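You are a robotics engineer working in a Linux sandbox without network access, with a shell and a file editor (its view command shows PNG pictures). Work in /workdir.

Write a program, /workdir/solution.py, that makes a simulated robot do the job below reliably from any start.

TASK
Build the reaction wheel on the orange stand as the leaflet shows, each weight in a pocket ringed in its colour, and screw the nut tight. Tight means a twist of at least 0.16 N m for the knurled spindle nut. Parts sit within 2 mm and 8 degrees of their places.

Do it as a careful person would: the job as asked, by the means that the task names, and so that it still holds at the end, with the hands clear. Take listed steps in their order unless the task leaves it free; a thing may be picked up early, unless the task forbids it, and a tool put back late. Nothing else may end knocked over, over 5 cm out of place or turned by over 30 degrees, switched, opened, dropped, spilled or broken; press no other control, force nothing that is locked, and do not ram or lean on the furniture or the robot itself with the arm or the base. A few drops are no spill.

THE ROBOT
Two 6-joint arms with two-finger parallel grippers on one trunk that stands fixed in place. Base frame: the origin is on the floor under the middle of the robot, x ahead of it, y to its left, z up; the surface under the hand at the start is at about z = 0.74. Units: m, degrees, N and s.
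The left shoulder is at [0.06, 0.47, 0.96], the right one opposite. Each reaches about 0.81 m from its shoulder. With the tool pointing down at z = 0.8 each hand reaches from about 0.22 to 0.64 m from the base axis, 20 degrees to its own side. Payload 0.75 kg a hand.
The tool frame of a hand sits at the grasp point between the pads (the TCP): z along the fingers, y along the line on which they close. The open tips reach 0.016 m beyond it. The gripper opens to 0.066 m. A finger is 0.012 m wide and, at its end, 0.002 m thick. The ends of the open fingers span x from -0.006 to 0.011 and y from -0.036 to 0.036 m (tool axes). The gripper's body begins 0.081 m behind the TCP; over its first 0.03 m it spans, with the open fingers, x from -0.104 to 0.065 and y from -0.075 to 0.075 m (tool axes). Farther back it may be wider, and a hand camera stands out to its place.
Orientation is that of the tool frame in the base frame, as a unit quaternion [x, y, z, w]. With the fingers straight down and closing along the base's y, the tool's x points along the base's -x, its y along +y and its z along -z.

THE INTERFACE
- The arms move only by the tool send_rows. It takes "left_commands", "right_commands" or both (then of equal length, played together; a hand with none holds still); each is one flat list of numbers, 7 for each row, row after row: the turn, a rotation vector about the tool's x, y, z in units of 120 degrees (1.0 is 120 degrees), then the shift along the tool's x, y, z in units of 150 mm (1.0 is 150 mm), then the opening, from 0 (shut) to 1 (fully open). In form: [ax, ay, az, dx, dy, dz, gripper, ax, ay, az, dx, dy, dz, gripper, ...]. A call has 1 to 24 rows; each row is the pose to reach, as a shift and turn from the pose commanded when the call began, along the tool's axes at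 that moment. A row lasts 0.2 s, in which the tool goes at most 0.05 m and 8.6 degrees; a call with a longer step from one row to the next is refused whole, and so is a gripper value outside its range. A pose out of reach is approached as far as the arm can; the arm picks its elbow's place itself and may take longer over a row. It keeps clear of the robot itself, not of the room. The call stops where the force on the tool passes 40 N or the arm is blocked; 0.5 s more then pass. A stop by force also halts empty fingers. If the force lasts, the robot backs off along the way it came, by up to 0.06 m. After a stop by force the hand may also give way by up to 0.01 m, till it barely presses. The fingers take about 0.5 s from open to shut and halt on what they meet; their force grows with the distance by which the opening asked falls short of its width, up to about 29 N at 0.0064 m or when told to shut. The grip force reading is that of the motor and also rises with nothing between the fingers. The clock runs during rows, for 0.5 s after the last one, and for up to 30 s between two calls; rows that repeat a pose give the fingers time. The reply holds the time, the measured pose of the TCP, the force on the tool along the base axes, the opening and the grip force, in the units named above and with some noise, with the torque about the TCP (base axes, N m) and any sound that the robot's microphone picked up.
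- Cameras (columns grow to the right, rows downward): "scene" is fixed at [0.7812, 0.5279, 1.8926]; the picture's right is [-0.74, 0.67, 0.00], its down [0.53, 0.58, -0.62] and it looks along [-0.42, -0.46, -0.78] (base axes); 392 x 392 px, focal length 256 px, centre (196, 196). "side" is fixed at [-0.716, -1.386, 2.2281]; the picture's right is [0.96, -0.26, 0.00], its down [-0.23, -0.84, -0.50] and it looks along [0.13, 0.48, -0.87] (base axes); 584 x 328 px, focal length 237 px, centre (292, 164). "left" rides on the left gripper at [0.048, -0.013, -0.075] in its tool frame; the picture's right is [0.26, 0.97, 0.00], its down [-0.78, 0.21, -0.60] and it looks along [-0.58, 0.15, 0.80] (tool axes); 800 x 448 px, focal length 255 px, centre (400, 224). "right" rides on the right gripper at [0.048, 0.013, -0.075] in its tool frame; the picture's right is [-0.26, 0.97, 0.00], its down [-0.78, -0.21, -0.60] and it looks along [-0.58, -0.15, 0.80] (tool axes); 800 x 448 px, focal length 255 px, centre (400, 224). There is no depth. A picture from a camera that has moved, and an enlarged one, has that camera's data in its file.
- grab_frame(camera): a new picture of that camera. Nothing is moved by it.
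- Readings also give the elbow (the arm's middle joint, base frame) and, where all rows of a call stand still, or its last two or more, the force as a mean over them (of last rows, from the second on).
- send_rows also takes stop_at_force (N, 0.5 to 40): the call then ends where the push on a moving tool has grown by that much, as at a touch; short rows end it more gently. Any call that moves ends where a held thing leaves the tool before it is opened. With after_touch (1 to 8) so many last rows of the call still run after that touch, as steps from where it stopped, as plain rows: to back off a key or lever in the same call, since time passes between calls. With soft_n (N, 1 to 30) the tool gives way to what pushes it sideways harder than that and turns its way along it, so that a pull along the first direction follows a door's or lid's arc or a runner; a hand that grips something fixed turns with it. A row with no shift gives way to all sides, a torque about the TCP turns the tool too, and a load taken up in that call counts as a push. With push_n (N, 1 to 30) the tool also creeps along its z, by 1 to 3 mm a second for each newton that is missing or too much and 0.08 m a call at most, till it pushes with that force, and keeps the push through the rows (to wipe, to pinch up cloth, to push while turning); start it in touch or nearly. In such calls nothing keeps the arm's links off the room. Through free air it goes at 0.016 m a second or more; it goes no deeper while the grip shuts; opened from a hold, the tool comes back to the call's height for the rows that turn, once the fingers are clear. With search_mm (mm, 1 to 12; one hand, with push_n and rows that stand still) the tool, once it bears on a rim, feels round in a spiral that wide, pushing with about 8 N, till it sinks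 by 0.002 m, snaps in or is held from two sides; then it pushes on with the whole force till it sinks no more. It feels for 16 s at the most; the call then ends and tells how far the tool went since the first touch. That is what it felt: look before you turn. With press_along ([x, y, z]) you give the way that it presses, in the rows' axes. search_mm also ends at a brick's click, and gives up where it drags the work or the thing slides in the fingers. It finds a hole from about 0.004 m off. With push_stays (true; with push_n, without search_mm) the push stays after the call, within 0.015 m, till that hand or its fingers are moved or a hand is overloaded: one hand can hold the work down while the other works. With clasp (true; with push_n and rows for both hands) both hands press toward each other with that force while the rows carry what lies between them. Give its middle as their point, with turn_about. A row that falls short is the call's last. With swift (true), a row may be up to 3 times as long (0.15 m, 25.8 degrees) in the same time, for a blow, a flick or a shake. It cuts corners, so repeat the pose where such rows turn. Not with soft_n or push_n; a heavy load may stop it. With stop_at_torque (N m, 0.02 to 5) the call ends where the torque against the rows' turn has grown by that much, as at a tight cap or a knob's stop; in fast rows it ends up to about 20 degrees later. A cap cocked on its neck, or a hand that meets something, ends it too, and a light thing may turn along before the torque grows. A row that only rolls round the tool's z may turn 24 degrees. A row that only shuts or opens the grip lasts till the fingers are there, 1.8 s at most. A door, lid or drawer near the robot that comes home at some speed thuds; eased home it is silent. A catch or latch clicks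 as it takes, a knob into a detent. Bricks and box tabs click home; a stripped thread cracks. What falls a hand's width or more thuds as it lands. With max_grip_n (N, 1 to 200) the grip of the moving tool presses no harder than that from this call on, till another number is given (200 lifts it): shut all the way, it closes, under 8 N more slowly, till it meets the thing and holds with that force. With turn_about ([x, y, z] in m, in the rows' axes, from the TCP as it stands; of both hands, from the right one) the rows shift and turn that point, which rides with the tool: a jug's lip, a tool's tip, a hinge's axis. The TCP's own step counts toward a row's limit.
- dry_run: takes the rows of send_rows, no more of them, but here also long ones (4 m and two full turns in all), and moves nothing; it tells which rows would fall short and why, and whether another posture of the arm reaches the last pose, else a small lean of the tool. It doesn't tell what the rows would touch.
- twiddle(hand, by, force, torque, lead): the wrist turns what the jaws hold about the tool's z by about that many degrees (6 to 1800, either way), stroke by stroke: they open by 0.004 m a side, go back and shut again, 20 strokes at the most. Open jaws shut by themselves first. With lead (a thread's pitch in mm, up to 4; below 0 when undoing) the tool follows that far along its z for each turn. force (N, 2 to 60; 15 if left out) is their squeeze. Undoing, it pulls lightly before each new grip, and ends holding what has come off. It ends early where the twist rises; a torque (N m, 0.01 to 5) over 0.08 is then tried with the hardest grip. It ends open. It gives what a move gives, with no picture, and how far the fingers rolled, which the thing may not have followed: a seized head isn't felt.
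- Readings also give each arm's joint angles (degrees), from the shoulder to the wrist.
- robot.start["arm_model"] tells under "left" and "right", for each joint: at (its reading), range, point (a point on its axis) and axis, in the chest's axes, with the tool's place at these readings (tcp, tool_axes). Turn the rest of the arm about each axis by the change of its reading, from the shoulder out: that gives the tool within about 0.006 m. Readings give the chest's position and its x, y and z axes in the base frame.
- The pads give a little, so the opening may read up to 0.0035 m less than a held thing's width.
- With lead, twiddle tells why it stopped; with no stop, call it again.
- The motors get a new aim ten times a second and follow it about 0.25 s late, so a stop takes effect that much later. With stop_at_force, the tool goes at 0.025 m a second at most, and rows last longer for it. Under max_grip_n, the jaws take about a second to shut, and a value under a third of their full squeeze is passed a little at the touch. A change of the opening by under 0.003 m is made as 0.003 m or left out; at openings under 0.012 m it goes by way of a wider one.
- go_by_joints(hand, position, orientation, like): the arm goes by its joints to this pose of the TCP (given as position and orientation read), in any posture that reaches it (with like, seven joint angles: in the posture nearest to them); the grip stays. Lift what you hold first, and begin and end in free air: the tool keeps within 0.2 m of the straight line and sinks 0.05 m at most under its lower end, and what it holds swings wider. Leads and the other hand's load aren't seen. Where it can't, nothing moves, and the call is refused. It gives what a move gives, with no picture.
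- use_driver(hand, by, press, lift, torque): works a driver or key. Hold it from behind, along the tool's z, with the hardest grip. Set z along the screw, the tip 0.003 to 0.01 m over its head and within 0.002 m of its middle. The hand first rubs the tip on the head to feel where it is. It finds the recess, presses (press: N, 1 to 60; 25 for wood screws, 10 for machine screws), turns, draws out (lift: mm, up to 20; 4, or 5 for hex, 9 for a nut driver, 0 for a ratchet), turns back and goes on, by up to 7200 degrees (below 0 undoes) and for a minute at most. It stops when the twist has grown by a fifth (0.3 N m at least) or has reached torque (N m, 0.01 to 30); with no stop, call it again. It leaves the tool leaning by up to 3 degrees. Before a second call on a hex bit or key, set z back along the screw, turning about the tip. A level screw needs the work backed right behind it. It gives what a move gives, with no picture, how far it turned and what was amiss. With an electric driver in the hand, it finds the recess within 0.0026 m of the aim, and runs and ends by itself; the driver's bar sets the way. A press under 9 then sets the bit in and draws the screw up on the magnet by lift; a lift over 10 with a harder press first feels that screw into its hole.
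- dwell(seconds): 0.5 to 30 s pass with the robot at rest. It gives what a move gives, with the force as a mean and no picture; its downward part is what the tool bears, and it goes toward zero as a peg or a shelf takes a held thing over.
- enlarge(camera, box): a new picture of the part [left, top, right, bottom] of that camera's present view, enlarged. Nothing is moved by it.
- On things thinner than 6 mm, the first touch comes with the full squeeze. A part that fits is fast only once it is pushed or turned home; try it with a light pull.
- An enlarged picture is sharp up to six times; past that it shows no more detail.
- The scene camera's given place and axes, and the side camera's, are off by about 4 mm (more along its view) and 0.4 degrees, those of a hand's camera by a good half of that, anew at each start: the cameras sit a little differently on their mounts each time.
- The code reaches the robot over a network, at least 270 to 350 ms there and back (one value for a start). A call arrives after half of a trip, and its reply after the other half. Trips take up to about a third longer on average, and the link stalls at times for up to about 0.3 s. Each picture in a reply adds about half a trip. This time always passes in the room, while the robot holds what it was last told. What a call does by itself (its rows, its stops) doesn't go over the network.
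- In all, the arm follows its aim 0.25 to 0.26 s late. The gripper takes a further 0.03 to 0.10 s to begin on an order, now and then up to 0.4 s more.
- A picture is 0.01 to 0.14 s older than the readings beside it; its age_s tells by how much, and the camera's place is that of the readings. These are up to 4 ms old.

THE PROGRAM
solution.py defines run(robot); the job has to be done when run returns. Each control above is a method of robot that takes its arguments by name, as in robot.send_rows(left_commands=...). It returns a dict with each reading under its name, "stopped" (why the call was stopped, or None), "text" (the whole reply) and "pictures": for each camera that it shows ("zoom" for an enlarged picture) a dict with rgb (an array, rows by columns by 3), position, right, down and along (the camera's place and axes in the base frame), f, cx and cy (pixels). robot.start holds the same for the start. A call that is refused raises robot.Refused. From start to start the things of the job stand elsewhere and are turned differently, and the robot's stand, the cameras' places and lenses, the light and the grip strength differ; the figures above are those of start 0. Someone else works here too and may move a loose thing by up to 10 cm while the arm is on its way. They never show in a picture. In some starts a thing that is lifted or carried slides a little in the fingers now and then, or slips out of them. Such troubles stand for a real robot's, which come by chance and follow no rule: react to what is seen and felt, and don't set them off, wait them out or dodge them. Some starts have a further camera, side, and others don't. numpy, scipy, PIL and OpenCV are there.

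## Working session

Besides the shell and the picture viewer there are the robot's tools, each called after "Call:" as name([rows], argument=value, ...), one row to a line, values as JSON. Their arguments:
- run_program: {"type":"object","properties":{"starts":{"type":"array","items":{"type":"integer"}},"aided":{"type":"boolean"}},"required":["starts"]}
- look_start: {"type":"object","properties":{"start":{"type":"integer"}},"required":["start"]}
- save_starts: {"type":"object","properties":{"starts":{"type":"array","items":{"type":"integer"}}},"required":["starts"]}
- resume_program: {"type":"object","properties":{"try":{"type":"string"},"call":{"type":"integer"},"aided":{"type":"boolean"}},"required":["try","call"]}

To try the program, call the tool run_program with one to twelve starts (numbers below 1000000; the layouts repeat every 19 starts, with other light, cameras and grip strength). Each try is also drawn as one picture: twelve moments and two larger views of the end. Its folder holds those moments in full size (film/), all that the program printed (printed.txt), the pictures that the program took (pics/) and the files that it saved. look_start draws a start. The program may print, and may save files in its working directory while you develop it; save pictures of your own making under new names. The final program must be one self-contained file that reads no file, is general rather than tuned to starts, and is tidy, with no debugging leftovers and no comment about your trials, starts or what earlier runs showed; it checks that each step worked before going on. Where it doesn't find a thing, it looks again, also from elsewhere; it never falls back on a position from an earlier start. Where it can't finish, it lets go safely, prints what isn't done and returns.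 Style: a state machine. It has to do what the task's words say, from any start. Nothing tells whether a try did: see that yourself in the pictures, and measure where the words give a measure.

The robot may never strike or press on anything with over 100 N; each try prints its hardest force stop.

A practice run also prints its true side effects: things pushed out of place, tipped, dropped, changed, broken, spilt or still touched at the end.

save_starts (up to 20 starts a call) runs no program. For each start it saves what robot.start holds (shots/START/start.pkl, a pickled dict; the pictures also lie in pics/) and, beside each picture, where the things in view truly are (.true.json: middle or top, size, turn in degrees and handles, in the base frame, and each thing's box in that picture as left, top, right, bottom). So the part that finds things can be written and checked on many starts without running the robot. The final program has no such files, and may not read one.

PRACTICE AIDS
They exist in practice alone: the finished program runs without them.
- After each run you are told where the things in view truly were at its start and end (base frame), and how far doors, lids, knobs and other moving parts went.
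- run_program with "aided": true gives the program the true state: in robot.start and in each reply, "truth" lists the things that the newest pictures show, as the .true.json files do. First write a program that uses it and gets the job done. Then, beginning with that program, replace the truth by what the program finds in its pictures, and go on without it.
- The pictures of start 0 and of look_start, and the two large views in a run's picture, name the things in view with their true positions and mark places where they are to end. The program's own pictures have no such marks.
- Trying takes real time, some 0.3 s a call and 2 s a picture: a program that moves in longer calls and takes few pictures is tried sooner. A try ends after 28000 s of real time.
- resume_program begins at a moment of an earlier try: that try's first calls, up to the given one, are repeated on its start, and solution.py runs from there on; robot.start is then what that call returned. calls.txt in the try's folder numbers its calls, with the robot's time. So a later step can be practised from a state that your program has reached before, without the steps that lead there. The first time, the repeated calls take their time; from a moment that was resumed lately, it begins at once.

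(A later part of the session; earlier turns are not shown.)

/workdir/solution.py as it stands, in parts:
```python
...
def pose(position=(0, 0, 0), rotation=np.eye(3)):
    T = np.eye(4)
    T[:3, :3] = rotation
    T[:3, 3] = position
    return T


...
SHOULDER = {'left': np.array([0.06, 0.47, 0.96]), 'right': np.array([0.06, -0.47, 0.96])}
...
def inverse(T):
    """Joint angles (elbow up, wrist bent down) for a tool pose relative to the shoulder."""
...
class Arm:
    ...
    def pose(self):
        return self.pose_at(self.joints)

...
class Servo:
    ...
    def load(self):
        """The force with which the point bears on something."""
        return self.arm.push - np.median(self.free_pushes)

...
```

```bash
cd /workdir; cat src/f_job.py
```

```text
# ---------------------------------------------------------------- the job

State = enum.Enum('State', 'FIND_STAND CALIBRATE SURVEY CHOOSE SEARCH APPROACH GRASP SET_DOWN MOUNT CHECK '
                           'START_NUT RUN_NUT_DOWN TIGHTEN CHECK_NUT RECOVER LEAVE DONE')

# Views of the stand for calibration: distance, lean, lean to the side, roll.
SIGHTS = [(0.26, 0, 0, 0), (0.23, 0, 15, 50), (0.21, 0, -15, -50), (0.19, 25, 0, 0), (0.18, 15, 20, 110),
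          (0.18, 15, -20, -110), (0.16, 0, 0, 30), (0.15, 0, 0, 0)]
# Places to look at when surveying the table: hand, x, y, roll.
LOOKOUTS = [('right', 0.60, -0.12, 0), ('right', 0.45, -0.15, 0), ('right', 0.30, -0.15, -30),
            ('right', 0.35, 0.05, -20), ('left', 0.35, 0.30, 20), ('left', 0.50, 0.35, 0),
            ('left', 0.64, 0.28, 0), ('left', 0.62, 0.08, 0)]
MORE_LOOKOUTS = [(side, x, y, roll) for roll in (0, 70, -70)
                 for side, ys in (('left', (0.05, 0.22, 0.42)), ('right', (-0.28, -0.12, 0.05)))
                 for x in (0.3, 0.44, 0.58, 0.68) for y in ys]
# Twists on the nut beyond the wrist's own drag (N m): as it meets the disc, and when it is tight.
SEATING, TIGHT = 0.08, 0.225
STROKE = 150 * DEG
# The job is given up after so many setbacks or states.
SETBACKS, STEPS = 25, 400


def viewpoint(arm, point, distance, lean=0, sideways=0, roll=0):
    """A tool pose from which the camera sees a point clear of the fingers, leaning more if the reach needs it."""
    for more in range(0, 51, 3):
        axes = aimed(arm.side, point, (lean + more) * DEG) @ turn(X * sideways * DEG) @ turn(Z * roll * DEG)
        T = pose(point - axes @ [0.015, 0, distance], axes)
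        if arm.ease(T) > 8 * DEG:
            return T
    return None


class Job:
    """The state machine. Each state is a method of the same name, which returns the next state."""

    def __init__(self, robot):
        self.robot = robot
        self.arms = {side: Arm(robot, side) for side in SHOULDER}
        self.left, self.right = self.arms['left'], self.arms['right']
        self.active = self.right
        self.bench = self.planner = self.guess = None
        self.plan = self.wheel = self.servo = self.nut = None
        self.drag, self.visits = [], Counter()
        self.empty_pockets = list(range(len(RINGS)))
        self.setbacks = 0

    def run(self):
        state = State.FIND_STAND
        state = dev.begin(self, state)  #dev
        for count in itertools.count():
            if state is State.DONE:
                break
            state = state if count < STEPS else State.LEAVE
            dev.state(self, state)  #dev
            try:
                state = getattr(self, state.name.lower())()
            except Slipped:
                state = self.setback('a part slipped out of the fingers', State.RECOVER)
            except (Blocked, self.robot.Refused) as reason:
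                if state is State.LEAVE:
                    break
                state = self.setback(f'a move was stopped: {reason}', State.RECOVER)
        undone = self.undone()
        print(f'Not done: {", ".join(undone)}.' if undone else 'The wheel is built and the nut is tight.')

    def setback(self, reason, state):
        print(f'Setback: {reason}.')
        self.setbacks += 1
        return state if self.setbacks < SETBACKS else State.LEAVE

    def undone(self):
        """The names of the parts that are not in place yet, in the leaflet's order."""
        mounted = [part.kind for part in self.bench.mounted] if self.bench else []
        steps = [SPACER, WHEEL, *(WEIGHTS[RINGS[k]] for k in self.empty_pockets), DISC, NUT]
        return [kind.name for kind in steps if is_weight(kind) or kind not in mounted]

    def missing(self):
        return Counter(self.undone()) - Counter(part.kind.name for part in self.bench.loose)

    def wanted(self):
        """The kinds of part that may go on next."""
        undone = self.undone()
        due = next(kind for kind in KINDS if kind.name == undone[0])
        return [kind for kind in WEIGHTS.values() if kind.name in undone] if is_weight(due) else [due]

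    # ------------------------------------------------------------ moving and looking

    def park(self, arm):
        place = SHOULDER[arm.side] * [1, 0.8, 1] + [0.28, 0, 0.03]
        arm.rise()
        arm.move(pose(place, aimed(arm.side, place)))

    def use(self, arm):
        """Gives the table to one arm."""
        if self.active is not arm:
            self.park(self.right if arm is self.left else self.left)
            self.active = arm
        return arm

    def travel(self, arm, T, opening=None):
        """Goes up and across to pose T or over it, as low as the things on the way allow."""
        points = hand_points(arm.opening if opening is None else max(opening, arm.opening))[0]
        if arm.holding:
            points = np.vstack([points, Part(arm.holding, arm.held).corners()])
        for height in np.arange(0.065, 0.22 if endwise(arm.held) else 0.17, 0.025):
            start, end = raised(arm.pose, height), raised(T, height)
            way = [start] + [arm.pose_at(q) for q in route(arm.joints_for(start), arm.joints_for(end), 16)]
            swept = np.vstack([apply(each, points) for each in way])
            if min(self.bench.room(swept).min(), swept[:, 2].min() - TABLE) > 0.017:
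                break
        if start[2, 3] > arm.pose[2, 3] + 3 * MM:
            arm.move(start, 0.015)
        arm.move(end, opening=opening)

    def go_to_lookout(self, side, x, y, roll):
        """Brings a hand high over a place on the table, and returns its arm; None if that is out of reach."""
        T = viewpoint(self.arms[side], np.array([x, y, TABLE]), 0.23, roll=roll)
        if T is None:
            return None
        arm = self.use(self.arms[side])
        arm.rise()
        arm.move(T, opening=OPEN)
        return arm

    @staticmethod
    def look(arm, point=None, size=0.0):
        """A picture from the hand, with whatever it holds masked."""
        view = arm.look(point, size)
        if arm.holding:
            view.hide(Part(arm.holding, view.tool @ arm.held).corners(2 * MM))
        return view

    def scan(self, arm):
        """Updates what is known of the table from where the hand is, and returns the picture."""
        def is_real(part):
            close = self.look(arm, part.middle, 2 * part.kind.radius + 0.035)
            freedom = leeway(0, 5 * (part.kind is WHEEL), 5, 3)
            seen, over = (measure(close, part.kind, T, 3 * MM, freedom) for T in (part.pose, part.flipped))
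            dev.show('real', close, part.kind, seen, part.pose)  #dev
            if seen.pose[2, 3] > TABLE + 6.5 * MM:
                part.pose = seen.pose
            return seen.quality > 0.6 and (part.kind.reversible or seen.merit > over.merit)

        view = self.look(arm)
        self.bench.note(view, is_real)
        return view

    def hunt(self, arm):
        """Scans the table, and looks closely at whatever might be a missing part that has tumbled."""
        view = self.scan(arm)
        for kind in KINDS:
            for point in self.bench.patches(view, kind) if kind.name in self.missing() else ():
                if kind.name in self.missing():
                    self.bench.identify(arm.look(point, 3 * kind.radius + 0.035), kind, point)

    @staticmethod
    def inspect(arm):
        """Measures the pose of the held part in the hand; False if the picture doesn't show it there."""
        kind, sightings = arm.holding, []
        view = arm.look(apply(arm.pose @ arm.held, kind.height / 2 * Z), 2 * kind.radius + 0.024)
        freedom = leeway(8, 5, 3, 3) if kind is WHEEL else leeway(8, 0, 3, 3) * [0.1, 1, 1, 1, 0.3, 1]
        for reach in (2 * MM, 5 * MM, 9 * MM):
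            pivots = [pose(PAD, turn(Y * angle * DEG)) @ pose(-PAD) for angle in np.linspace(-3, 3, 11) * reach / MM]
            poses = [T @ pivot @ arm.held for T in shifts(view.tool, reach, reach / 6, (X, Z)) for pivot in pivots]
            poses = spun(poses, (-3, 0, 3)) if kind is WHEEL else poses
            rough = best_match(view, kind.shape, poses, max(reach / 6, 0.6 * MM))
            sightings.append(fit(view, kind.shape, rough, freedom, 1 * MM))
            if sightings[-1].quality > 0.85:
                break
        seen = max(sightings, key=lambda each: each.quality)
        dev.held(arm, view, kind, seen)  #dev
        if seen.quality > 0.6:
            arm.held = inv(view.tool) @ seen.pose
        return seen.quality > 0.6

    # ------------------------------------------------------------ states: getting to know the table

    def find_stand(self):
        pictures = [self.robot.start['pictures'][camera] for camera in ('scene', 'left', 'right')]
        at_start = [View(picture, camera_of(picture), white_balance(picture)) for picture in pictures]
        from_above = (arm.look() for arm in itertools.starmap(self.go_to_lookout, LOOKOUTS[::-1]) if arm)
        for view in itertools.chain(at_start[self.setbacks:], from_above):
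            places = spots(colours_at(view, colours(view), GRID + STAND.face * Z), STAND)
            if places:
                self.guess = places[0]
                return State.CALIBRATE
        print('The orange stand is nowhere to be seen.')
        return State.LEAVE

    def calibrate(self):
        """Each arm views the stand from several sides, which shows how its readings err."""
        stand = None
        for arm in (self.left, self.right):
            self.use(arm).sightings, mount_found = [], False
            for sight in SIGHTS:
                middle = (self.guess if stand is None else stand[:3, 3]) + STAND.face * Z
                T = viewpoint(arm, middle, *sight)
                if T is None:
                    continue
                arm.move(T, opening=OPEN)
                mount_found = mount_found or arm.find_mount()
                view = arm.look(middle, 0.2 if len(arm.sightings) > 1 else 0.32)
                seen = self.sight_stand(view, stand, search=not arm.sightings) if mount_found else None
                if seen:
                    if stand is None:
                        yaw = wrap(math.atan2(seen.pose[1, 0], seen.pose[0, 0]), math.pi)
                        stand = pose(np.r_[seen.pose[:2, 3], TABLE], turn(Z * yaw))
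                    stand = arm.calibrate(view, seen, stand, stand_known=arm is self.right)
            dev.calibrated(arm, stand)  #dev
            if len(arm.sightings) < 5:
                return self.setback('the stand was not seen well', State.FIND_STAND)
        self.bench = Bench(stand)
        self.planner = Planner(self.bench, self.left, self.right)
        return State.SURVEY

    @staticmethod
    def sight_stand(view, stand, search):
        T = np.eye(4) if stand is None else stand
        if search:
            places = spots(colours_at(view, colours(view), GRID + STAND.face * Z), STAND)
            if not places:
                return None
            T = pose(places[0], T[:3, :3])
        angles = range(-88, 89, 4) if stand is None else range(-8, 9, 4)
        rough = measure(view, STAND, T, 0.018, leeway(4, 4, 10, 10), angles)
        seen = fit(view, stand_edges, rough.pose, leeway(4, 4, 10, 10), 2 * MM)
        dev.show('stand', view, STAND, seen)  #dev
        return seen if seen.quality > 0.65 else None

    def survey(self):
        for arm in filter(None, itertools.starmap(self.go_to_lookout, LOOKOUTS)):
            self.scan(arm)
        dev.bench(self)  #dev
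        return State.CHOOSE

    def search(self):
        """Looks for missing parts: from where the hand is, then from lookouts, the near and new ones first."""
        def remoteness(lookout):
            side, x, y, roll = lookout
            return (norm(self.active.pose[:2, 3] - (x, y)) + abs(roll) / 700 + 0.08 * (side != self.active.side)
                    + 0.1 * self.visits[lookout])

        self.hunt(self.active)
        for lookout in sorted(MORE_LOOKOUTS, key=remoteness):
            if not self.missing():
                break
            self.visits[lookout] += 1
            if self.go_to_lookout(*lookout):
                self.hunt(self.active)
        if self.missing():
            print('Nowhere to be seen:', ', '.join(self.missing()) + '.')
            return State.LEAVE
        dev.bench(self)  #dev
        return State.CHOOSE

    # ------------------------------------------------------------ states: fetching a part

    def choose(self):
        planner, wanted = self.planner, self.wanted()
        parts = [part for part in self.bench.loose if part.kind in wanted]
        if self.missing():
            return State.SEARCH
        plans = []
        if WHEEL in wanted:
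            # Parts that the wheel would shut in behind the stand are moved while there is room.
            plans = [planner.relay(part) for part in self.bench.loose
                     if part not in parts and not planner.direct(part, True) and not planner.relay(part, True)]
        # Whatever has tumbled may be in the way, so it is taken first.
        plans += [planner.direct(part) or planner.relay(part) for part in parts if part.stray]
        plans = (list(filter(None, plans)) or list(filter(None, map(planner.direct, parts)))
                 or list(filter(None, map(planner.relay, parts))))
        if not plans:
            self.bench.loose = [part for part in self.bench.loose if part not in parts]
            return self.setback(f'no way to take the {parts[0].kind.name}', State.SEARCH)
        self.plan = min(plans, key=first)
        dev.plan(self.plan)  #dev
        return State.APPROACH

    def approach(self):
        """Goes over the chosen part and looks whether the table is still as it was."""
        arm, part = self.use(self.plan.arm), self.plan.part
        self.travel(arm, raised(part.pose @ inv(self.plan.held), 0.13), OPEN)
        self.scan(arm)
        for now in self.bench.loose:
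            spin = wrap(step_between(part.pose, now.pose)[2], math.pi) * (now.kind is WHEEL)
            if now.kind is part.kind and norm(now.place - part.place) < 8 * MM and abs(spin) < 5 * DEG:
                part.pose[:3, 3] = now.place
                self.bench.loose[self.bench.loose.index(now)] = part
                return State.GRASP
        return self.setback(f'the {part.kind.name} is not where it was', State.CHOOSE)

    @staticmethod
    def seize(arm, part, held, **grip):
        """Comes down over a part, measures its place and shuts the fingers on it; False if it isn't there."""
        kind, T = part.kind, part.pose @ inv(held)
        back = backward(part, T) if by_rim(kind, held) else np.zeros(3)
        over = back + (kind.height - kind.tips + 0.010) * Z
        arm.move(shifted(T, over + 0.018 * Z), opening=opening_for(part, held))
        servo = Servo(arm, shifted(T, over), held[:3, 3])
        view = arm.look(part.middle, 2 * kind.radius + 0.035)
        freedom = leeway(6 * (tilt_of(part.pose) > 3 * DEG), 5 * (kind is WHEEL), 5, 3)
< truncated lines 304-313 >
...)[1:]:
                arm.opening -= 3 * MM
                servo.nudge(target, back[2] / 5, gain=0.0)
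        arm.set_fingers(0.0, **grip)
        return arm.grips(kind)

    def grasp(self):
        arm, part, kind = self.plan.arm, self.plan.part, self.plan.part.kind
        self.bench.loose.remove(part)
        if not self.seize(arm, part, self.plan.held):
            return self.setback(f'the {kind.name} could not be taken', State.RECOVER)
        held = foot_out(kind, inv(arm.pose) @ part.pose)
        if by_rim(kind, held):
            held = pinched(kind, held)
        elif not endwise(held):
            held = shifted(held if kind is WHEEL else squared(held), -held[1, 3] * Y)
        arm.holding, arm.held = kind, held
        arm.move(shifted(arm.pose, 0.045 * Z), 0.012)
        if not by_rim(kind, held) and not self.inspect(arm):
            return self.setback(f'the {kind.name} sits oddly in the fingers', State.SET_DOWN)
        return State.MOUNT if self.plan.spot is None else State.SET_DOWN

    def set_down(self):
        """Puts the held part on the table where the left hand can take it."""
        arm, kind = self.active, self.active.holding
        T = self.planner.spot(arm, Part(kind, arm.pose @ arm.held), arm.held)
        if T is None:
            return self.setback(f'no room to put the {kind.name} down', State.LEAVE)
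        place = apply(T, arm.held[:3, 3])
        self.travel(arm, raised(T, 0.09))
        self.scan(arm)
        if self.bench.free_round(place[None]) < kind.radius + 0.012:
            return self.setback(f'something is where the {kind.name} was to stand', State.SET_DOWN)
        arm.move(shifted(T, 0.035 * Z))
        before = arm.held
        if not must_lie(before):
            self.inspect(arm)
        self.put_down(arm, T @ before @ inv(arm.held))
        return State.CHOOSE

    def put_down(self, arm, T):
        """Lowers the held part toward tool pose T till something bears it, and lets go."""
        kind, held = arm.holding, arm.held
        servo = Servo(arm, shifted(T, 0.012 * Z), held[:3, 3])
        servo.lower(apply(T, servo.point) - 5 * MM * Z, 5 * MM)
        if not must_lie(held):
            self.bench.loose.append(Part(kind, pose(np.r_[servo.place[:2], TABLE], upright(T @ held)[:3, :3])))
        if by_rim(kind, held):
            # The lower finger lets the rim down as it opens, and is then drawn out from under it.
            arm.set_fingers(OPEN)
            arm.move(shifted(arm.pose, -0.035 * T[:3, 2] * [1, 1, 0]), 0.006)
        self.let_go(arm, opening_for(Part(kind, np.eye(4)), held))

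    @staticmethod
    def let_go(arm, opening):
        arm.set_fingers(opening)
        arm.move(shifted(arm.pose, 0.045 * Z), 0.01)

    # ------------------------------------------------------------ states: building

    def pockets(self, kind):
        """The empty pockets for a weight, those of its own colour first; for other parts, just None."""
        return sorted(self.empty_pockets, key=lambda k: RINGS[k] != kind.colour) if is_weight(kind) else [None]

    def seat(self, kind, pocket):
        """Where the foot of a part belongs, and where it first meets the stand."""
        if is_weight(kind):
            return apply(self.wheel.pose, POCKETS[pocket] + np.outer([POCKET_FLOOR, WHEEL.face], Z))
        return self.bench.on_spindle(SEAT[kind.name]), self.bench.on_spindle(TIP)

    def mount(self):
        """Brings the held part over its place, checks how it sits in the fingers, and feeds it in."""
        arm, kind = self.left, self.left.holding
        pocket = self.pockets(kind)[0]
        seat, mouth = self.seat(kind, pocket)
        cost, T = self.planner.mounting(kind, arm.held, mouth + 0.014 * Z)
        if cost == math.inf:
            return self.setback(f'the {kind.name} has turned too far in the fingers', State.SET_DOWN)
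        self.travel(arm, shifted(T, 0.022 * Z))
        servo, before = Servo(arm, T, arm.held[:3, 3]), arm.held
        if not self.inspect(arm):
            return self.setback(f'the {kind.name} sits oddly in the fingers', State.SET_DOWN)
        if norm(step_between(before, arm.held)[:3]) > 2 * DEG:
            return self.setback(f'the {kind.name} has turned in the fingers', State.MOUNT)
        if is_weight(kind):
            self.find_wheel(self.look(arm, self.wheel.place + WHEEL.face * Z, 0.11))
            seat, mouth = self.seat(kind, pocket)
        servo.point = arm.held[:3, 3]
        servo.lower(mouth, 0.6 * MM)
        if kind is NUT:
            self.servo = servo
            return State.START_NUT
        if self.feed(servo, kind, seat, mouth) and (pocket is None or self.in_pocket(arm, mouth)):
            self.let_go(arm, kind.width + 8 * MM)
            return State.CHECK
        arm.move(shifted(arm.pose, (mouth[2] + 0.03 - servo.place[2]) * Z), 0.008)
        self.inspect(arm)
        return self.setback(f'the {kind.name} did not go in', State.MOUNT)

    @staticmethod
    def feed(servo, kind, seat, mouth):
        """Lowers a part to its seat under a light push, feeling round wherever it hangs. True if it got there."""
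        lowest, stalls = servo.place[2], 0
        slack = 5 * MM if is_weight(kind) else 3 * MM
        for _ in range(70):
            height = servo.place[2]
            inside = height < mouth[2] - 2 * MM
            if height < lowest - 1.5 * MM:
                lowest, stalls = height, 0
            elif servo.load > 2.5:
                stalls += 1
            if height - seat[2] < (slack if servo.load > 2.5 else -1.5 * MM):
                return True
            if stalls > (8 if inside else 4):
                break
            sweep = min(0.5 * MM * stalls, 1.5 * MM) * (stalls > 1)
            wiggle = 3 * DEG * stalls * (kind is WHEEL and inside)
            servo.press(mouth, sweep=sweep, wiggle=wiggle)
        return False

    @staticmethod
    def in_pocket(arm, mouth):
        """Whether a picture bears out that the held weight is upright, with its foot below the mouth of a pocket."""
        view = arm.look(mouth + 5 * MM * Z, 0.045)
        seen = fit(view, cap_edges, view.tool @ arm.held, leeway(4, 0, 2, 2), 1.5 * MM)
        dev.show('in', view, arm.holding._replace(shape=cap_edges), seen, view.tool @ arm.held)  #dev
        return seen.quality > 0.55 and tilt_of(seen.pose) < 10 * DEG and seen.pose[2, 3] < mouth[2] - 2 * MM

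    def look_at_stand(self):
        """A close picture of the assembly from over the spindle."""
        arm, middle = self.use(self.left), self.bench.on_spindle(0.066)
        self.travel(arm, viewpoint(arm, middle, 0.085, lean=5), OPEN)
        return arm.look(middle, 0.125)

    def find_wheel(self, view):
        """Measures the mounted wheel anew, as it has some play on the spindle; False if it isn't seen."""
        clear = view.copy()
        hub = Part(SPACER, pose(self.bench.on_spindle(0.067)))
        for part in [hub] + self.bench.mounted[2:]:
            clear.hide(part.corners(1 * MM))
        seen = measure(clear, WHEEL, self.wheel.pose, 1.5 * MM, leeway(0.2, 5, 2, 3), range(-12, 13, 2))
        dev.show('wheel', clear, WHEEL, seen, self.wheel.pose)  #dev
        if seen.quality > 0.55:
            self.wheel.pose = upright(seen.pose)
        return seen.quality > 0.55

    def sight_seated(self, view, kind, seat, mouth):
        """The part that a picture shows upright at a seat or, failing that, over it; or None."""
        rotation, names = self.bench.stand[:3, :3] @ turn(Z * 90 * DEG), colours(view)
        shape = cap_edges if is_weight(kind) else kind.shape
        freedom = leeway(1, 5, 2, 3) if kind is WHEEL else leeway(3, 0, 1, 1)
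        for highest, bar in ((2.5 * MM, 0.7), (mouth[2] - seat[2] + 2 * MM, 0.5)):
            poses = [pose(seat + height * Z, rotation) for height in np.arange(-2 * MM, highest, MM)]
            rough = best_match(view, shape, spun(poses, range(-14, 15, 2) if kind is WHEEL else (0,)), MM)
            seen = fit(view, shape, rough, freedom, 1.5 * MM)
            dev.show('check', view, kind._replace(shape=shape), seen, pose(seat, rotation))  #dev
            part = Part(kind, upright(seen.pose))
            in_line = norm((part.place - seat)[:2]) < 2.5 * MM and tilt_of(seen.pose) < 8 * DEG
            if seen.quality > bar and in_line and (not is_weight(kind) or part.shows(view, names, shades(kind)) > 0.5):
                return part
        return None

    def check(self):
        """Looks whether the part that left the fingers last sits in its place."""
        kind, view = self.plan.part.kind, self.look_at_stand()
        if is_weight(kind) and not self.find_wheel(view):
            return self.setback('the wheel is not to be seen', State.CHECK)
        for pocket in self.pockets(kind):
            seat, mouth = self.seat(kind, pocket)
            if is_weight(kind) and looks_empty(view, mouth):
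                continue
            part = self.sight_seated(view, kind, seat, mouth)
            if part and not self.bench.knows(part):
                break
        else:
            return self.setback(f'the {kind.name} is not in its place', State.SEARCH)
        if kind is NUT:
            self.nut = part
            return State.RUN_NUT_DOWN
        too_high = part.place[2] > seat[2] + (4.5 * MM if is_weight(kind) else 2.5 * MM)
        if too_high or (is_weight(kind) and RINGS[pocket] != kind.colour):
            self.bench.loose.append(part)
            return self.setback(f'the {kind.name} sits wrongly', State.CHOOSE)
        self.bench.mounted.append(part)
        if kind is WHEEL:
            self.wheel = part
        elif is_weight(kind):
            self.empty_pockets.remove(pocket)
        return State.CHOOSE

    # ------------------------------------------------------------ states: the nut

    def roll(self, angle, about=(0, 0, 0)):
        """Turns the left hand about its own axis, or a parallel one through a point; returns the torque against it."""
        arm, pivot = self.left, pose(about)
        count = math.ceil(abs(angle) / ((7 if any(about) else 20) * DEG))
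        turns = [pivot @ pose(rotation=turn(Z * angle * k / count)) @ inv(pivot) for k in range(1, count + 1)]
        arm.play([inverse(forward(arm.command)[0] @ each) for each in turns])
        dev.roll(arm)  #dev
        return arm.read('wrist_torque')[2]

    def regrip(self, roll, force):
        """Takes the nut on the spindle anew, with the hand rolled back to an angle; False if it isn't there."""
        arm = self.left
        arm.set_fingers(NUT.width + SPARE)
        self.roll(-roll - arm.joints[5])
        self.nut.pose = facing(arm, self.nut.place, roll)
        return self.seize(arm, self.nut, hold(NUT, 0.0, centred=True), max_grip_n=force)

    def start_nut(self):
        """Sets the nut on the spindle, gives it a first turn, and tries with a light pull whether the thread took."""
        arm, servo, tip = self.left, self.servo, self.bench.on_spindle(TIP)
        for _ in range(10):
            servo.press(tip)
            if servo.load > 2.5:
                break
        servo.press(tip, sweep=1.2 * MM)
        self.nut = Part(NUT, pose(tip))
        self.drag = [self.roll(STROKE - arm.joints[5], about=servo.point)]
        resting, height = arm.command, servo.place[2]
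        arm.play([resting - PITCH * k * DEG for k in (1.5, 2.5, 3.4)])
        dev.step(servo, tip, 0, 0, 0)  #dev
        if servo.place[2] > height + 3.5 * MM:
            self.nut = None
            arm.move(shifted(arm.pose, 0.025 * Z), 0.008)
            return self.setback('the nut did not take the thread', State.MOUNT)
        arm.play([resting - PITCH * 1 * DEG] * 2)
        return State.RUN_NUT_DOWN

    def run_nut_down(self):
        """Turns the nut stroke by stroke with a light grip, till it meets the disc."""
        for _ in range(8):
            if not self.regrip(STROKE, 10):
                self.nut = None
                return self.setback('the nut is not on the spindle', State.RECOVER)
            while self.left.joints[5] < STROKE - 15 * DEG:
                self.drag.append(self.roll(30 * DEG))
                if self.drag[-1] > np.median(self.drag) + SEATING:
                    return State.TIGHTEN
        self.let_go(self.left, NUT.width + SPARE)
        self.bench.loose.append(self.nut)
        self.nut = None
        return self.setback('the nut turns without going down', State.CHOOSE)

    def tighten(self):
        """Turns the nut in small steps with the full grip, till the torque is well over what is asked."""
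        if not self.regrip(30 * DEG, 200):
            return self.setback('the nut could not be gripped', State.RECOVER)
        dev.nut(self)  #dev
        twists = [0.0] * 3
        while len(twists) < 50:
            twists.append(self.roll(1.5 * DEG) - np.median(self.drag))
            if np.mean(twists[-3:]) > TIGHT:
                dev.nut(self)  #dev
                self.let_go(self.left, NUT.width + 10 * MM)
                return State.CHECK_NUT
        return self.setback('the nut is still loose', State.RUN_NUT_DOWN)

    def check_nut(self):
        """Looks whether the tight nut is down on the disc."""
        seat, tip = self.seat(NUT, None)
        nut = self.sight_seated(self.look_at_stand(), NUT, seat, tip)
        if nut is None or nut.place[2] > seat[2] + 2.5 * MM:
            return self.setback('the nut is not down on the disc', State.RUN_NUT_DOWN)
        self.bench.mounted.append(nut)
        return State.LEAVE

    # ------------------------------------------------------------ states: trouble, and the end

    def recover(self):
        """Lifts the hand clear after a mishap, and goes to look at where it happened."""
        arm = self.active
        if arm.holding and arm.grips(arm.holding) and not self.nut:
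            arm.move(shifted(arm.pose, 0.04 * Z), 0.01)
            return State.SET_DOWN
        dev.lost(self)  #dev
        arm.set_fingers(min(max(arm.read('finger_gap') + 8 * MM, 0.02), OPEN), max_grip_n=200)
        arm.rise()
        arm.set_fingers(OPEN)
        if self.bench is None:
            return State.FIND_STAND
        if self.nut:
            return State.RUN_NUT_DOWN
        over_stand = norm((arm.pose[:3, 3] - self.bench.on_spindle(0))[:2]) < STAND.radius
        return State.CHECK if over_stand and self.plan and self.plan.part.kind.name in self.missing() else State.SEARCH

    def leave(self):
        """Puts down anything that is still held, and takes both hands away."""
        arm = self.active
        if arm.holding:
            T = self.planner.spot(arm, Part(arm.holding, arm.pose @ arm.held), arm.held)
            T = shifted(arm.pose, -0.012 * Z) if T is None else T
            self.travel(arm, shifted(T, 0.035 * Z))
            self.put_down(arm, T)
        for arm in self.arms.values():
            self.park(arm)
        return State.DONE


def run(robot):
    dev.run(robot)  #dev
    return  #dev
    Job(robot).run()
```

```bash
cd /workdir; python3 build.py final; python3 - <<'E'
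import pickle,glob,numpy as np
import solution as S
from scipy.spatial.transform import Rotation
for f in sorted(glob.glob('shots/*/start.pkl'))[:3]:
    s=pickle.load(open(f,'rb'))
    for side in ('left','right'):
        T=S.pose(np.array(s[side+'_position'])-S.SHOULDER[side],Rotation.from_quat(s[side+'_orientation']).as_matrix())
        print(side,np.round(S.inverse(T)/S.DEG,1),s['arm_model'][side]['at'], s['arm_model'][side]['range'][1])
E
grep -n "at its end" -r runs/*/log.txt | head -20; cat src/z_dev.py | head -80
```

```text
1907 lines
left [-40.2   5.9  80.5  -0.   94.3 -40. ] [40.27, 5.97, 0.0, 80.39, -0.02, 94.45, 40.05] [-104.0, 70.0]
right [52.6 19.  72.3  0.  89.7 52.3] [52.56, 19.03, 0.0, 72.18, 0.03, 89.73, 52.33] [-104.0, 70.0]
left [-40.2   5.5  89.3  -0.1  86.  -39.9] [40.17, 5.6, 0.0, 89.25, 0.11, 86.07, 39.96] [-104.0, 70.0]
right [52.2 17.2 70.7  0.  92.8 52. ] [52.23, 17.23, 0.0, 70.71, -0.05, 92.83, 51.95] [-104.0, 70.0]
left [-59.8   9.3  73.1  -0.   98.4 -59.6] [59.8, 9.37, 0.0, 73.0, 0.12, 98.53, 59.61] [-104.0, 70.0]
right [52.3 17.8 71.3 -0.1 91.8 52.1] [52.35, 17.8, 0.0, 71.3, -0.07, 91.69, 52.14] [-104.0, 70.0]
runs/059_start109/log.txt:527:  !! 684 None ['left hand out of reach, approached as far as the arm can: row 3 (row 3: joint 2 at its end (1 is at the shoulder); short by 0.006 m and 0.0 degrees)']
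runs/059_start109/log.txt:533:  !! 690 None ['left hand out of reach, approached as far as the arm can: row 1 (row 1: joint 2 at its end (1 is at the shoulder); short by 0.005 m and 1.0 degrees)']
runs/059_start109/log.txt:537:  !! 693 None ['left hand out of reach, approached as far as the arm can: row 1 (row 1: joint 2 at its end (1 is at the shoulder); short by 0.006 m and 1.0 degrees)']
runs/059_start109/log.txt:539:  !! 694 None ['left hand out of reach, approached as far as the arm can: row 1 (row 1: joint 2 at its end (1 is at the shoulder); short by 0.006 m and 0.0 degrees)']
runs/059_start109/log.txt:541:  !! 695 None ['left hand out of reach, approached as far as the arm can: row 1 (row 1: joint 2 at its end (1 is at the shoulder); short by 0.009 m and 0.0 degrees)']
runs/059_start109/log.txt:543:  !! 696 None ['left hand out of reach, approached as far as the arm can: row 1 (row 1: joint 2 at its end (1 is at the shoulder); short by 0.01 m and 0.0 degrees)']
runs/059_start109/log.txt:545:  !! 697 None ['left hand out of reach, approached as far as the arm can: row 1 (row 1: joint 2 at its end (1 is at the shoulder); short by 0.011 m and 0.0 degrees)']
runs/059_start109/log.txt:547:  !! 698 None ['left hand out of reach, approached as far as the arm can: row 1 (row 1: joint 2 at its end (1 is at the shoulder); short by 0.015 m and 0.0 degrees)']
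runs/059_start109/log.txt:549:  !! 699 None ['left hand out of reach, approached as far as the arm can: row 1 (row 1: joint 2 at its end (1 is at the shoulder); short by 0.019 m and 0.0 degrees)']
runs/059_start109/log.txt:551:  !! 700 None ['left hand out of reach, approached as far as the arm can: row 1 (row 1: joint 2 at its end (1 is at the shoulder); short by 0.02 m and 0.0 degrees)']
runs/059_start109/log.txt:553:  !! 701 None ['left hand out of reach, approached as far as the arm can: row 1 (row 1: joint 2 at its end (1 is at the shoulder); short by 0.017 m and 1.0 degrees)']
runs/059_start109/log.txt:555:  !! 702 None ['left hand out of reach, approached as far as the arm can: row 1 (row 1: joint 2 at its end (1 is at the shoulder); short by 0.014 m and 0.0 degrees)']
runs/059_start109/log.txt:557:  !! 703 None ['left hand out of reach, approached as far as the arm can: row 1 (row 1: joint 2 at its end (1 is at the shoulder); short by 0.013 m and 0.0 degrees)']
runs/059_start109/log.txt:559:  !! 704 None ['left hand out of reach, approached as far as the arm can: row 1 (row 1: joint 2 at its end (1 is at the shoulder); short by 0.013 m and 0.0 degrees)']
runs/059_start109/log.txt:561:  !! 705 None ['left hand out of reach, approached as far as the arm can: row 1 (row 1: joint 2 at its end (1 is at the shoulder); short by 0.013 m and 0.0 degrees)']
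runs/059_start109/log.txt:563:  !! 706 None ['left hand out of reach, approached as far as the arm can: row 1 (row 1: joint 2 at its end (1 is at the shoulder); short by 0.013 m and 0.0 degrees)']
runs/059_start109/log.txt:565:  !! 707 None ['left hand out of reach, approached as far as the arm can: row 1 (row 1: joint 2 at its end (1 is at the shoulder); short by 0.012 m and 0.0 degrees)']
runs/059_start109/log.txt:567:  !! 708 None ['left hand out of reach, approached as far as the arm can: row 1 (row 1: joint 2 at its end (1 is at the shoulder); short by 0.011 m and 0.0 degrees)']
runs/059_start109/log.txt:569:  !! 709 None ['left hand out of reach, approached as far as the arm can: row 1 (row 1: joint 2 at its end (1 is at the shoulder); short by 0.01 m and 1.0 degrees)']
runs/059_start109/log.txt:571:  !! 710 None ['left hand out of reach, approached as far as the arm can: row 1 (row 1: joint 2 at its end (1 is at the shoulder); short by 0.01 m and 1.0 degrees)']


import pickle, time, traceback
np.set_printoptions(precision=1, suppress=True, linewidth=200)
class Dev:
    def __init__(s):
        s.out=open('log.txt','w');s.fits=[];s.job=None;s.t0=time.time();s.calls=0;s.npic=0;s.truth=None;s.snaps={}
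    def p(s,*a):print(*a,file=s.out,flush=True)
    def run(s,r):
        s.calls=FROM
        for name in ('send_rows','grab_frame','enlarge'):
            def wrapped(*a,_f=getattr(r,name),_n=name,**k):
                s.calls+=1;out=_f(*a,**k)
                if _n!='send_rows':s.npic+=1;s.truth=out.get('truth')
                extra=[l for l in out['text'].split('\n') if not l.startswith(('right_','left_','right joints allow','left joints allow','chest','time','stops so far')) and _n=='send_rows']
                if out['stopped'] or len(extra)>0:s.p('  !!',s.calls,out['stopped'],extra)
                return out
            setattr(r,name,wrapped)
        if RESUME is not None:
            a,b=r.grab_frame(camera='left'),r.grab_frame(camera='right');A=pickle.loads(RESUME)[1]['arms'];r.start=dict({**A['left']['reading'],**A['right']['reading']},pictures={**a['pictures'],**b['pictures']})
        s.job=job=Job(r)
        sb=job.setback
        def setback(reason,state):s.p('SETBACK',s.calls,reason);return sb(reason,state)
        job.setback=setback
        try:job.run()
        except StopIteration:pass
        except Exception:s.p(traceback.format_exc());print(traceback.format_exc()[-900:])
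        pickle.dump(s.fits,open('fits.pkl','wb'));pickle.dump(s.snaps,open('snaps.pkl','wb'))
        print('real %.0f s, cpu %.0f s, %d calls, %d pictures'%(time.time()-s.t0,time.process_time(),s.calls,s.npic))
    def pack(s,job):
        def kd(k):return k.name if k else None
        def part(p):return (p.kind.name,p.pose.copy())
        b=job.bench
        d=dict(arms={k:{n:copy.deepcopy(getattr(a,n)) for n in ('reading','given_mount','mount','balance','errors','lag','command','opening')}|dict(holding=kd(a.holding)) for k,a in job.arms.items()},
               active=job.active.side,stand=b.stand,bare=np.packbits(b.bare),mounted=[part(p) for p in b.mounted],loose=[part(p) for p in b.loose],
               empty=list(job.empty_pockets),held=job.active.held,plan=job.plan and (job.plan.arm.side,part(job.plan.part),job.plan.held,job.plan.spot))
        for a in d['arms'].values():a['reading']={k:v for k,v in a['reading'].items() if k.startswith(('left','right'))}
        return d
    def begin(s,job,state):
        if RESUME is None:return state
        name,d=pickle.loads(RESUME);K={k.name:k for k in KINDS};part=lambda t:Part(K[t[0]],t[1])
        for k,a in d['arms'].items():
            for n,v in a.items():setattr(job.arms[k],n,K.get(v) if n=='holding' else v)
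        job.active=job.arms[d['active']];b=job.bench=Bench(d['stand']);b.bare=np.unpackbits(d['bare'])[:b.bare.size].reshape(b.bare.shape)>0
        b.clutter=1.8*CELL*cv2.distanceTransform((~b.bare).astype(np.uint8),cv2.DIST_L2,3)
        b.mounted=[part(t) for t in d['mounted']];b.loose=[part(t) for t in d['loose']];job.empty_pockets=d['empty'];job.active.held=d['held']
        job.wheel=b.mounted[1] if len(b.mounted)>1 else None;job.planner=Planner(b,job.left,job.right)
        if d['plan']:
            pp=part(d['plan'][1]);pp=next((q for q in b.loose if norm(q.place-pp.place)<1e-3),pp);job.plan=Plan(0,job.arms[d['plan'][0]],pp,*d['plan'][2:])
        return State[name]
    def state(s,job,state):
        s.p('==',state.name,'call',s.calls,'t%.0f'%job.left.reading['time'] if 'time' in job.left.reading else '')
        if job.bench:s.snaps[s.calls]=(state.name,s.pack(job))
        if STOP(job,state):raise StopIteration
    def world(s):
        return pose([0.49203,0.11,TABLE])@inv(s.job.bench.stand) if s.job.bench else np.eye(4)
    def step(s,sv,target,sink,gain,sweep):
        a=sv.arm;d=(sv.place-target)/MM
        R=turn(-Z*a.joints[0]);d=R@d;m=-R[:2,:2]@sv.miss(target)/MM
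        s.p('    %d m %5.1f %5.1f z %5.1f (%5.1f) lvl %5.1f load %4.1f sink %4.1f g %.1f sw %.1f'%(s.calls,m[0],m[1],(sv.place[2]-TABLE)/MM,d[2],(sv.level-TABLE)/MM,sv.load,(sink or 0)/MM,gain,sweep/MM),'trim',sv.trim/DEG*10,'rot',R@turn_of(a.pose[:3,:3]@sv.axes.T)/DEG)
    def keep(s,tag,view,kind,seen):
        s.fits.append(dict(tag=tag,call=s.calls,npic=s.npic,f=view.f,middle=view.middle,camera=view.camera,tool=view.tool,free=np.packbits(view.free>0),shape=kind.shape.__name__,kind=kind.name,pose=seen.pose,quality=seen.quality,balance=s.job.active.balance,truth=s.truth,world=s.world()))
    def scan(s,view):s.keep('scan',view,STAND,Fit(np.eye(4),0,0,0,0))
    def show(s,tag,view,kind,seen,expected=None):
        s.keep(tag,view,kind,seen)
        if expected is not None:s.p('  #%d'%(len(s.fits)-1),tag,kind.name,'q %.2f seen %.2f'%(seen.quality,seen.seen),'off',(seen.pose[:3,3]-expected[:3,3])/MM,turn_of(seen.pose[:3,:3]@expected[:3,:3].T)/DEG)
    def held(s,a,view,kind,seen):
        s.keep('held',view,kind,seen);h=inv(view.tool)@seen.pose
        s.p('  #%d'%(len(s.fits)-1),'held',kind.name,'q %.2f seen %.2f'%(seen.quality,seen.seen),'foot',h[:3,3]/MM,'change',(h[:3,3]-a.held[:3,3])/MM,turn_of(h[:3,:3]@a.held[:3,:3].T)/DEG,'gap',a.read('finger_gap'),a.read('grip_force'))
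    def calibrated(s,a,stand):
        r=np.array([step_between(stand,a.pose_at(j)@seen) for j,seen,w in a.sightings]).reshape(-1,6)
        s.p('  cal',a.side,len(r),'q',np.array([f['quality']*100 for f in s.fits[-8:]]),a.errors[:9]/DEG,a.errors[9:12]/MM,'hand',a.errors[12:15]/DEG,a.errors[15:]/MM,'mount',(a.mount-a.given_mount)[:3,3]/MM,'rms %.2f deg %.2f mm'%(r[:,:3].std()/DEG,r[:,3:].std()/MM),None if stand is None else stand[:3,3]/MM)
    def bench(s,job):
        s.p('  bench',[(p.kind.name[:5],*(apply(s.world(),p.place)[:2]/MM).round().astype(int).tolist()) for p in job.bench.loose])
    def plan(s,p):
        T=p.part.pose@inv(p.held)
        s.p('  plan',p.arm.side,p.part.kind.name,apply(s.world(),p.part.place)/MM,'cost %.1f lean %.0f'%(p.cost,math.acos(min(1,-T[2,2]))/DEG),'joints',p.arm.joints_for(T)/DEG,None if p.spot is None else apply(s.world()@p.spot,p.held[:3,3])/MM)
    def roll(s,a):s.p('    %d roll %.1f lag %.2f'%(s.calls,a.joints[5]/DEG,(a.command-a.joints)[5]/DEG),'tq',a.read('wrist_torque').tolist(),'foot',(apply(a.pose,s.job.servo.point)-s.job.bench.on_spindle(0))/MM,'F',a.read('ft_force'),a.read('finger_gap'),a.read('grip_force'))
    def nut(s,job):
        if s.truth is not None:s.p('  nut',[(t['yaw'],t['foot_top_z']) for t in job.robot.grab_frame(camera='left')['truth'] if 'nut' in t['name']])
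```

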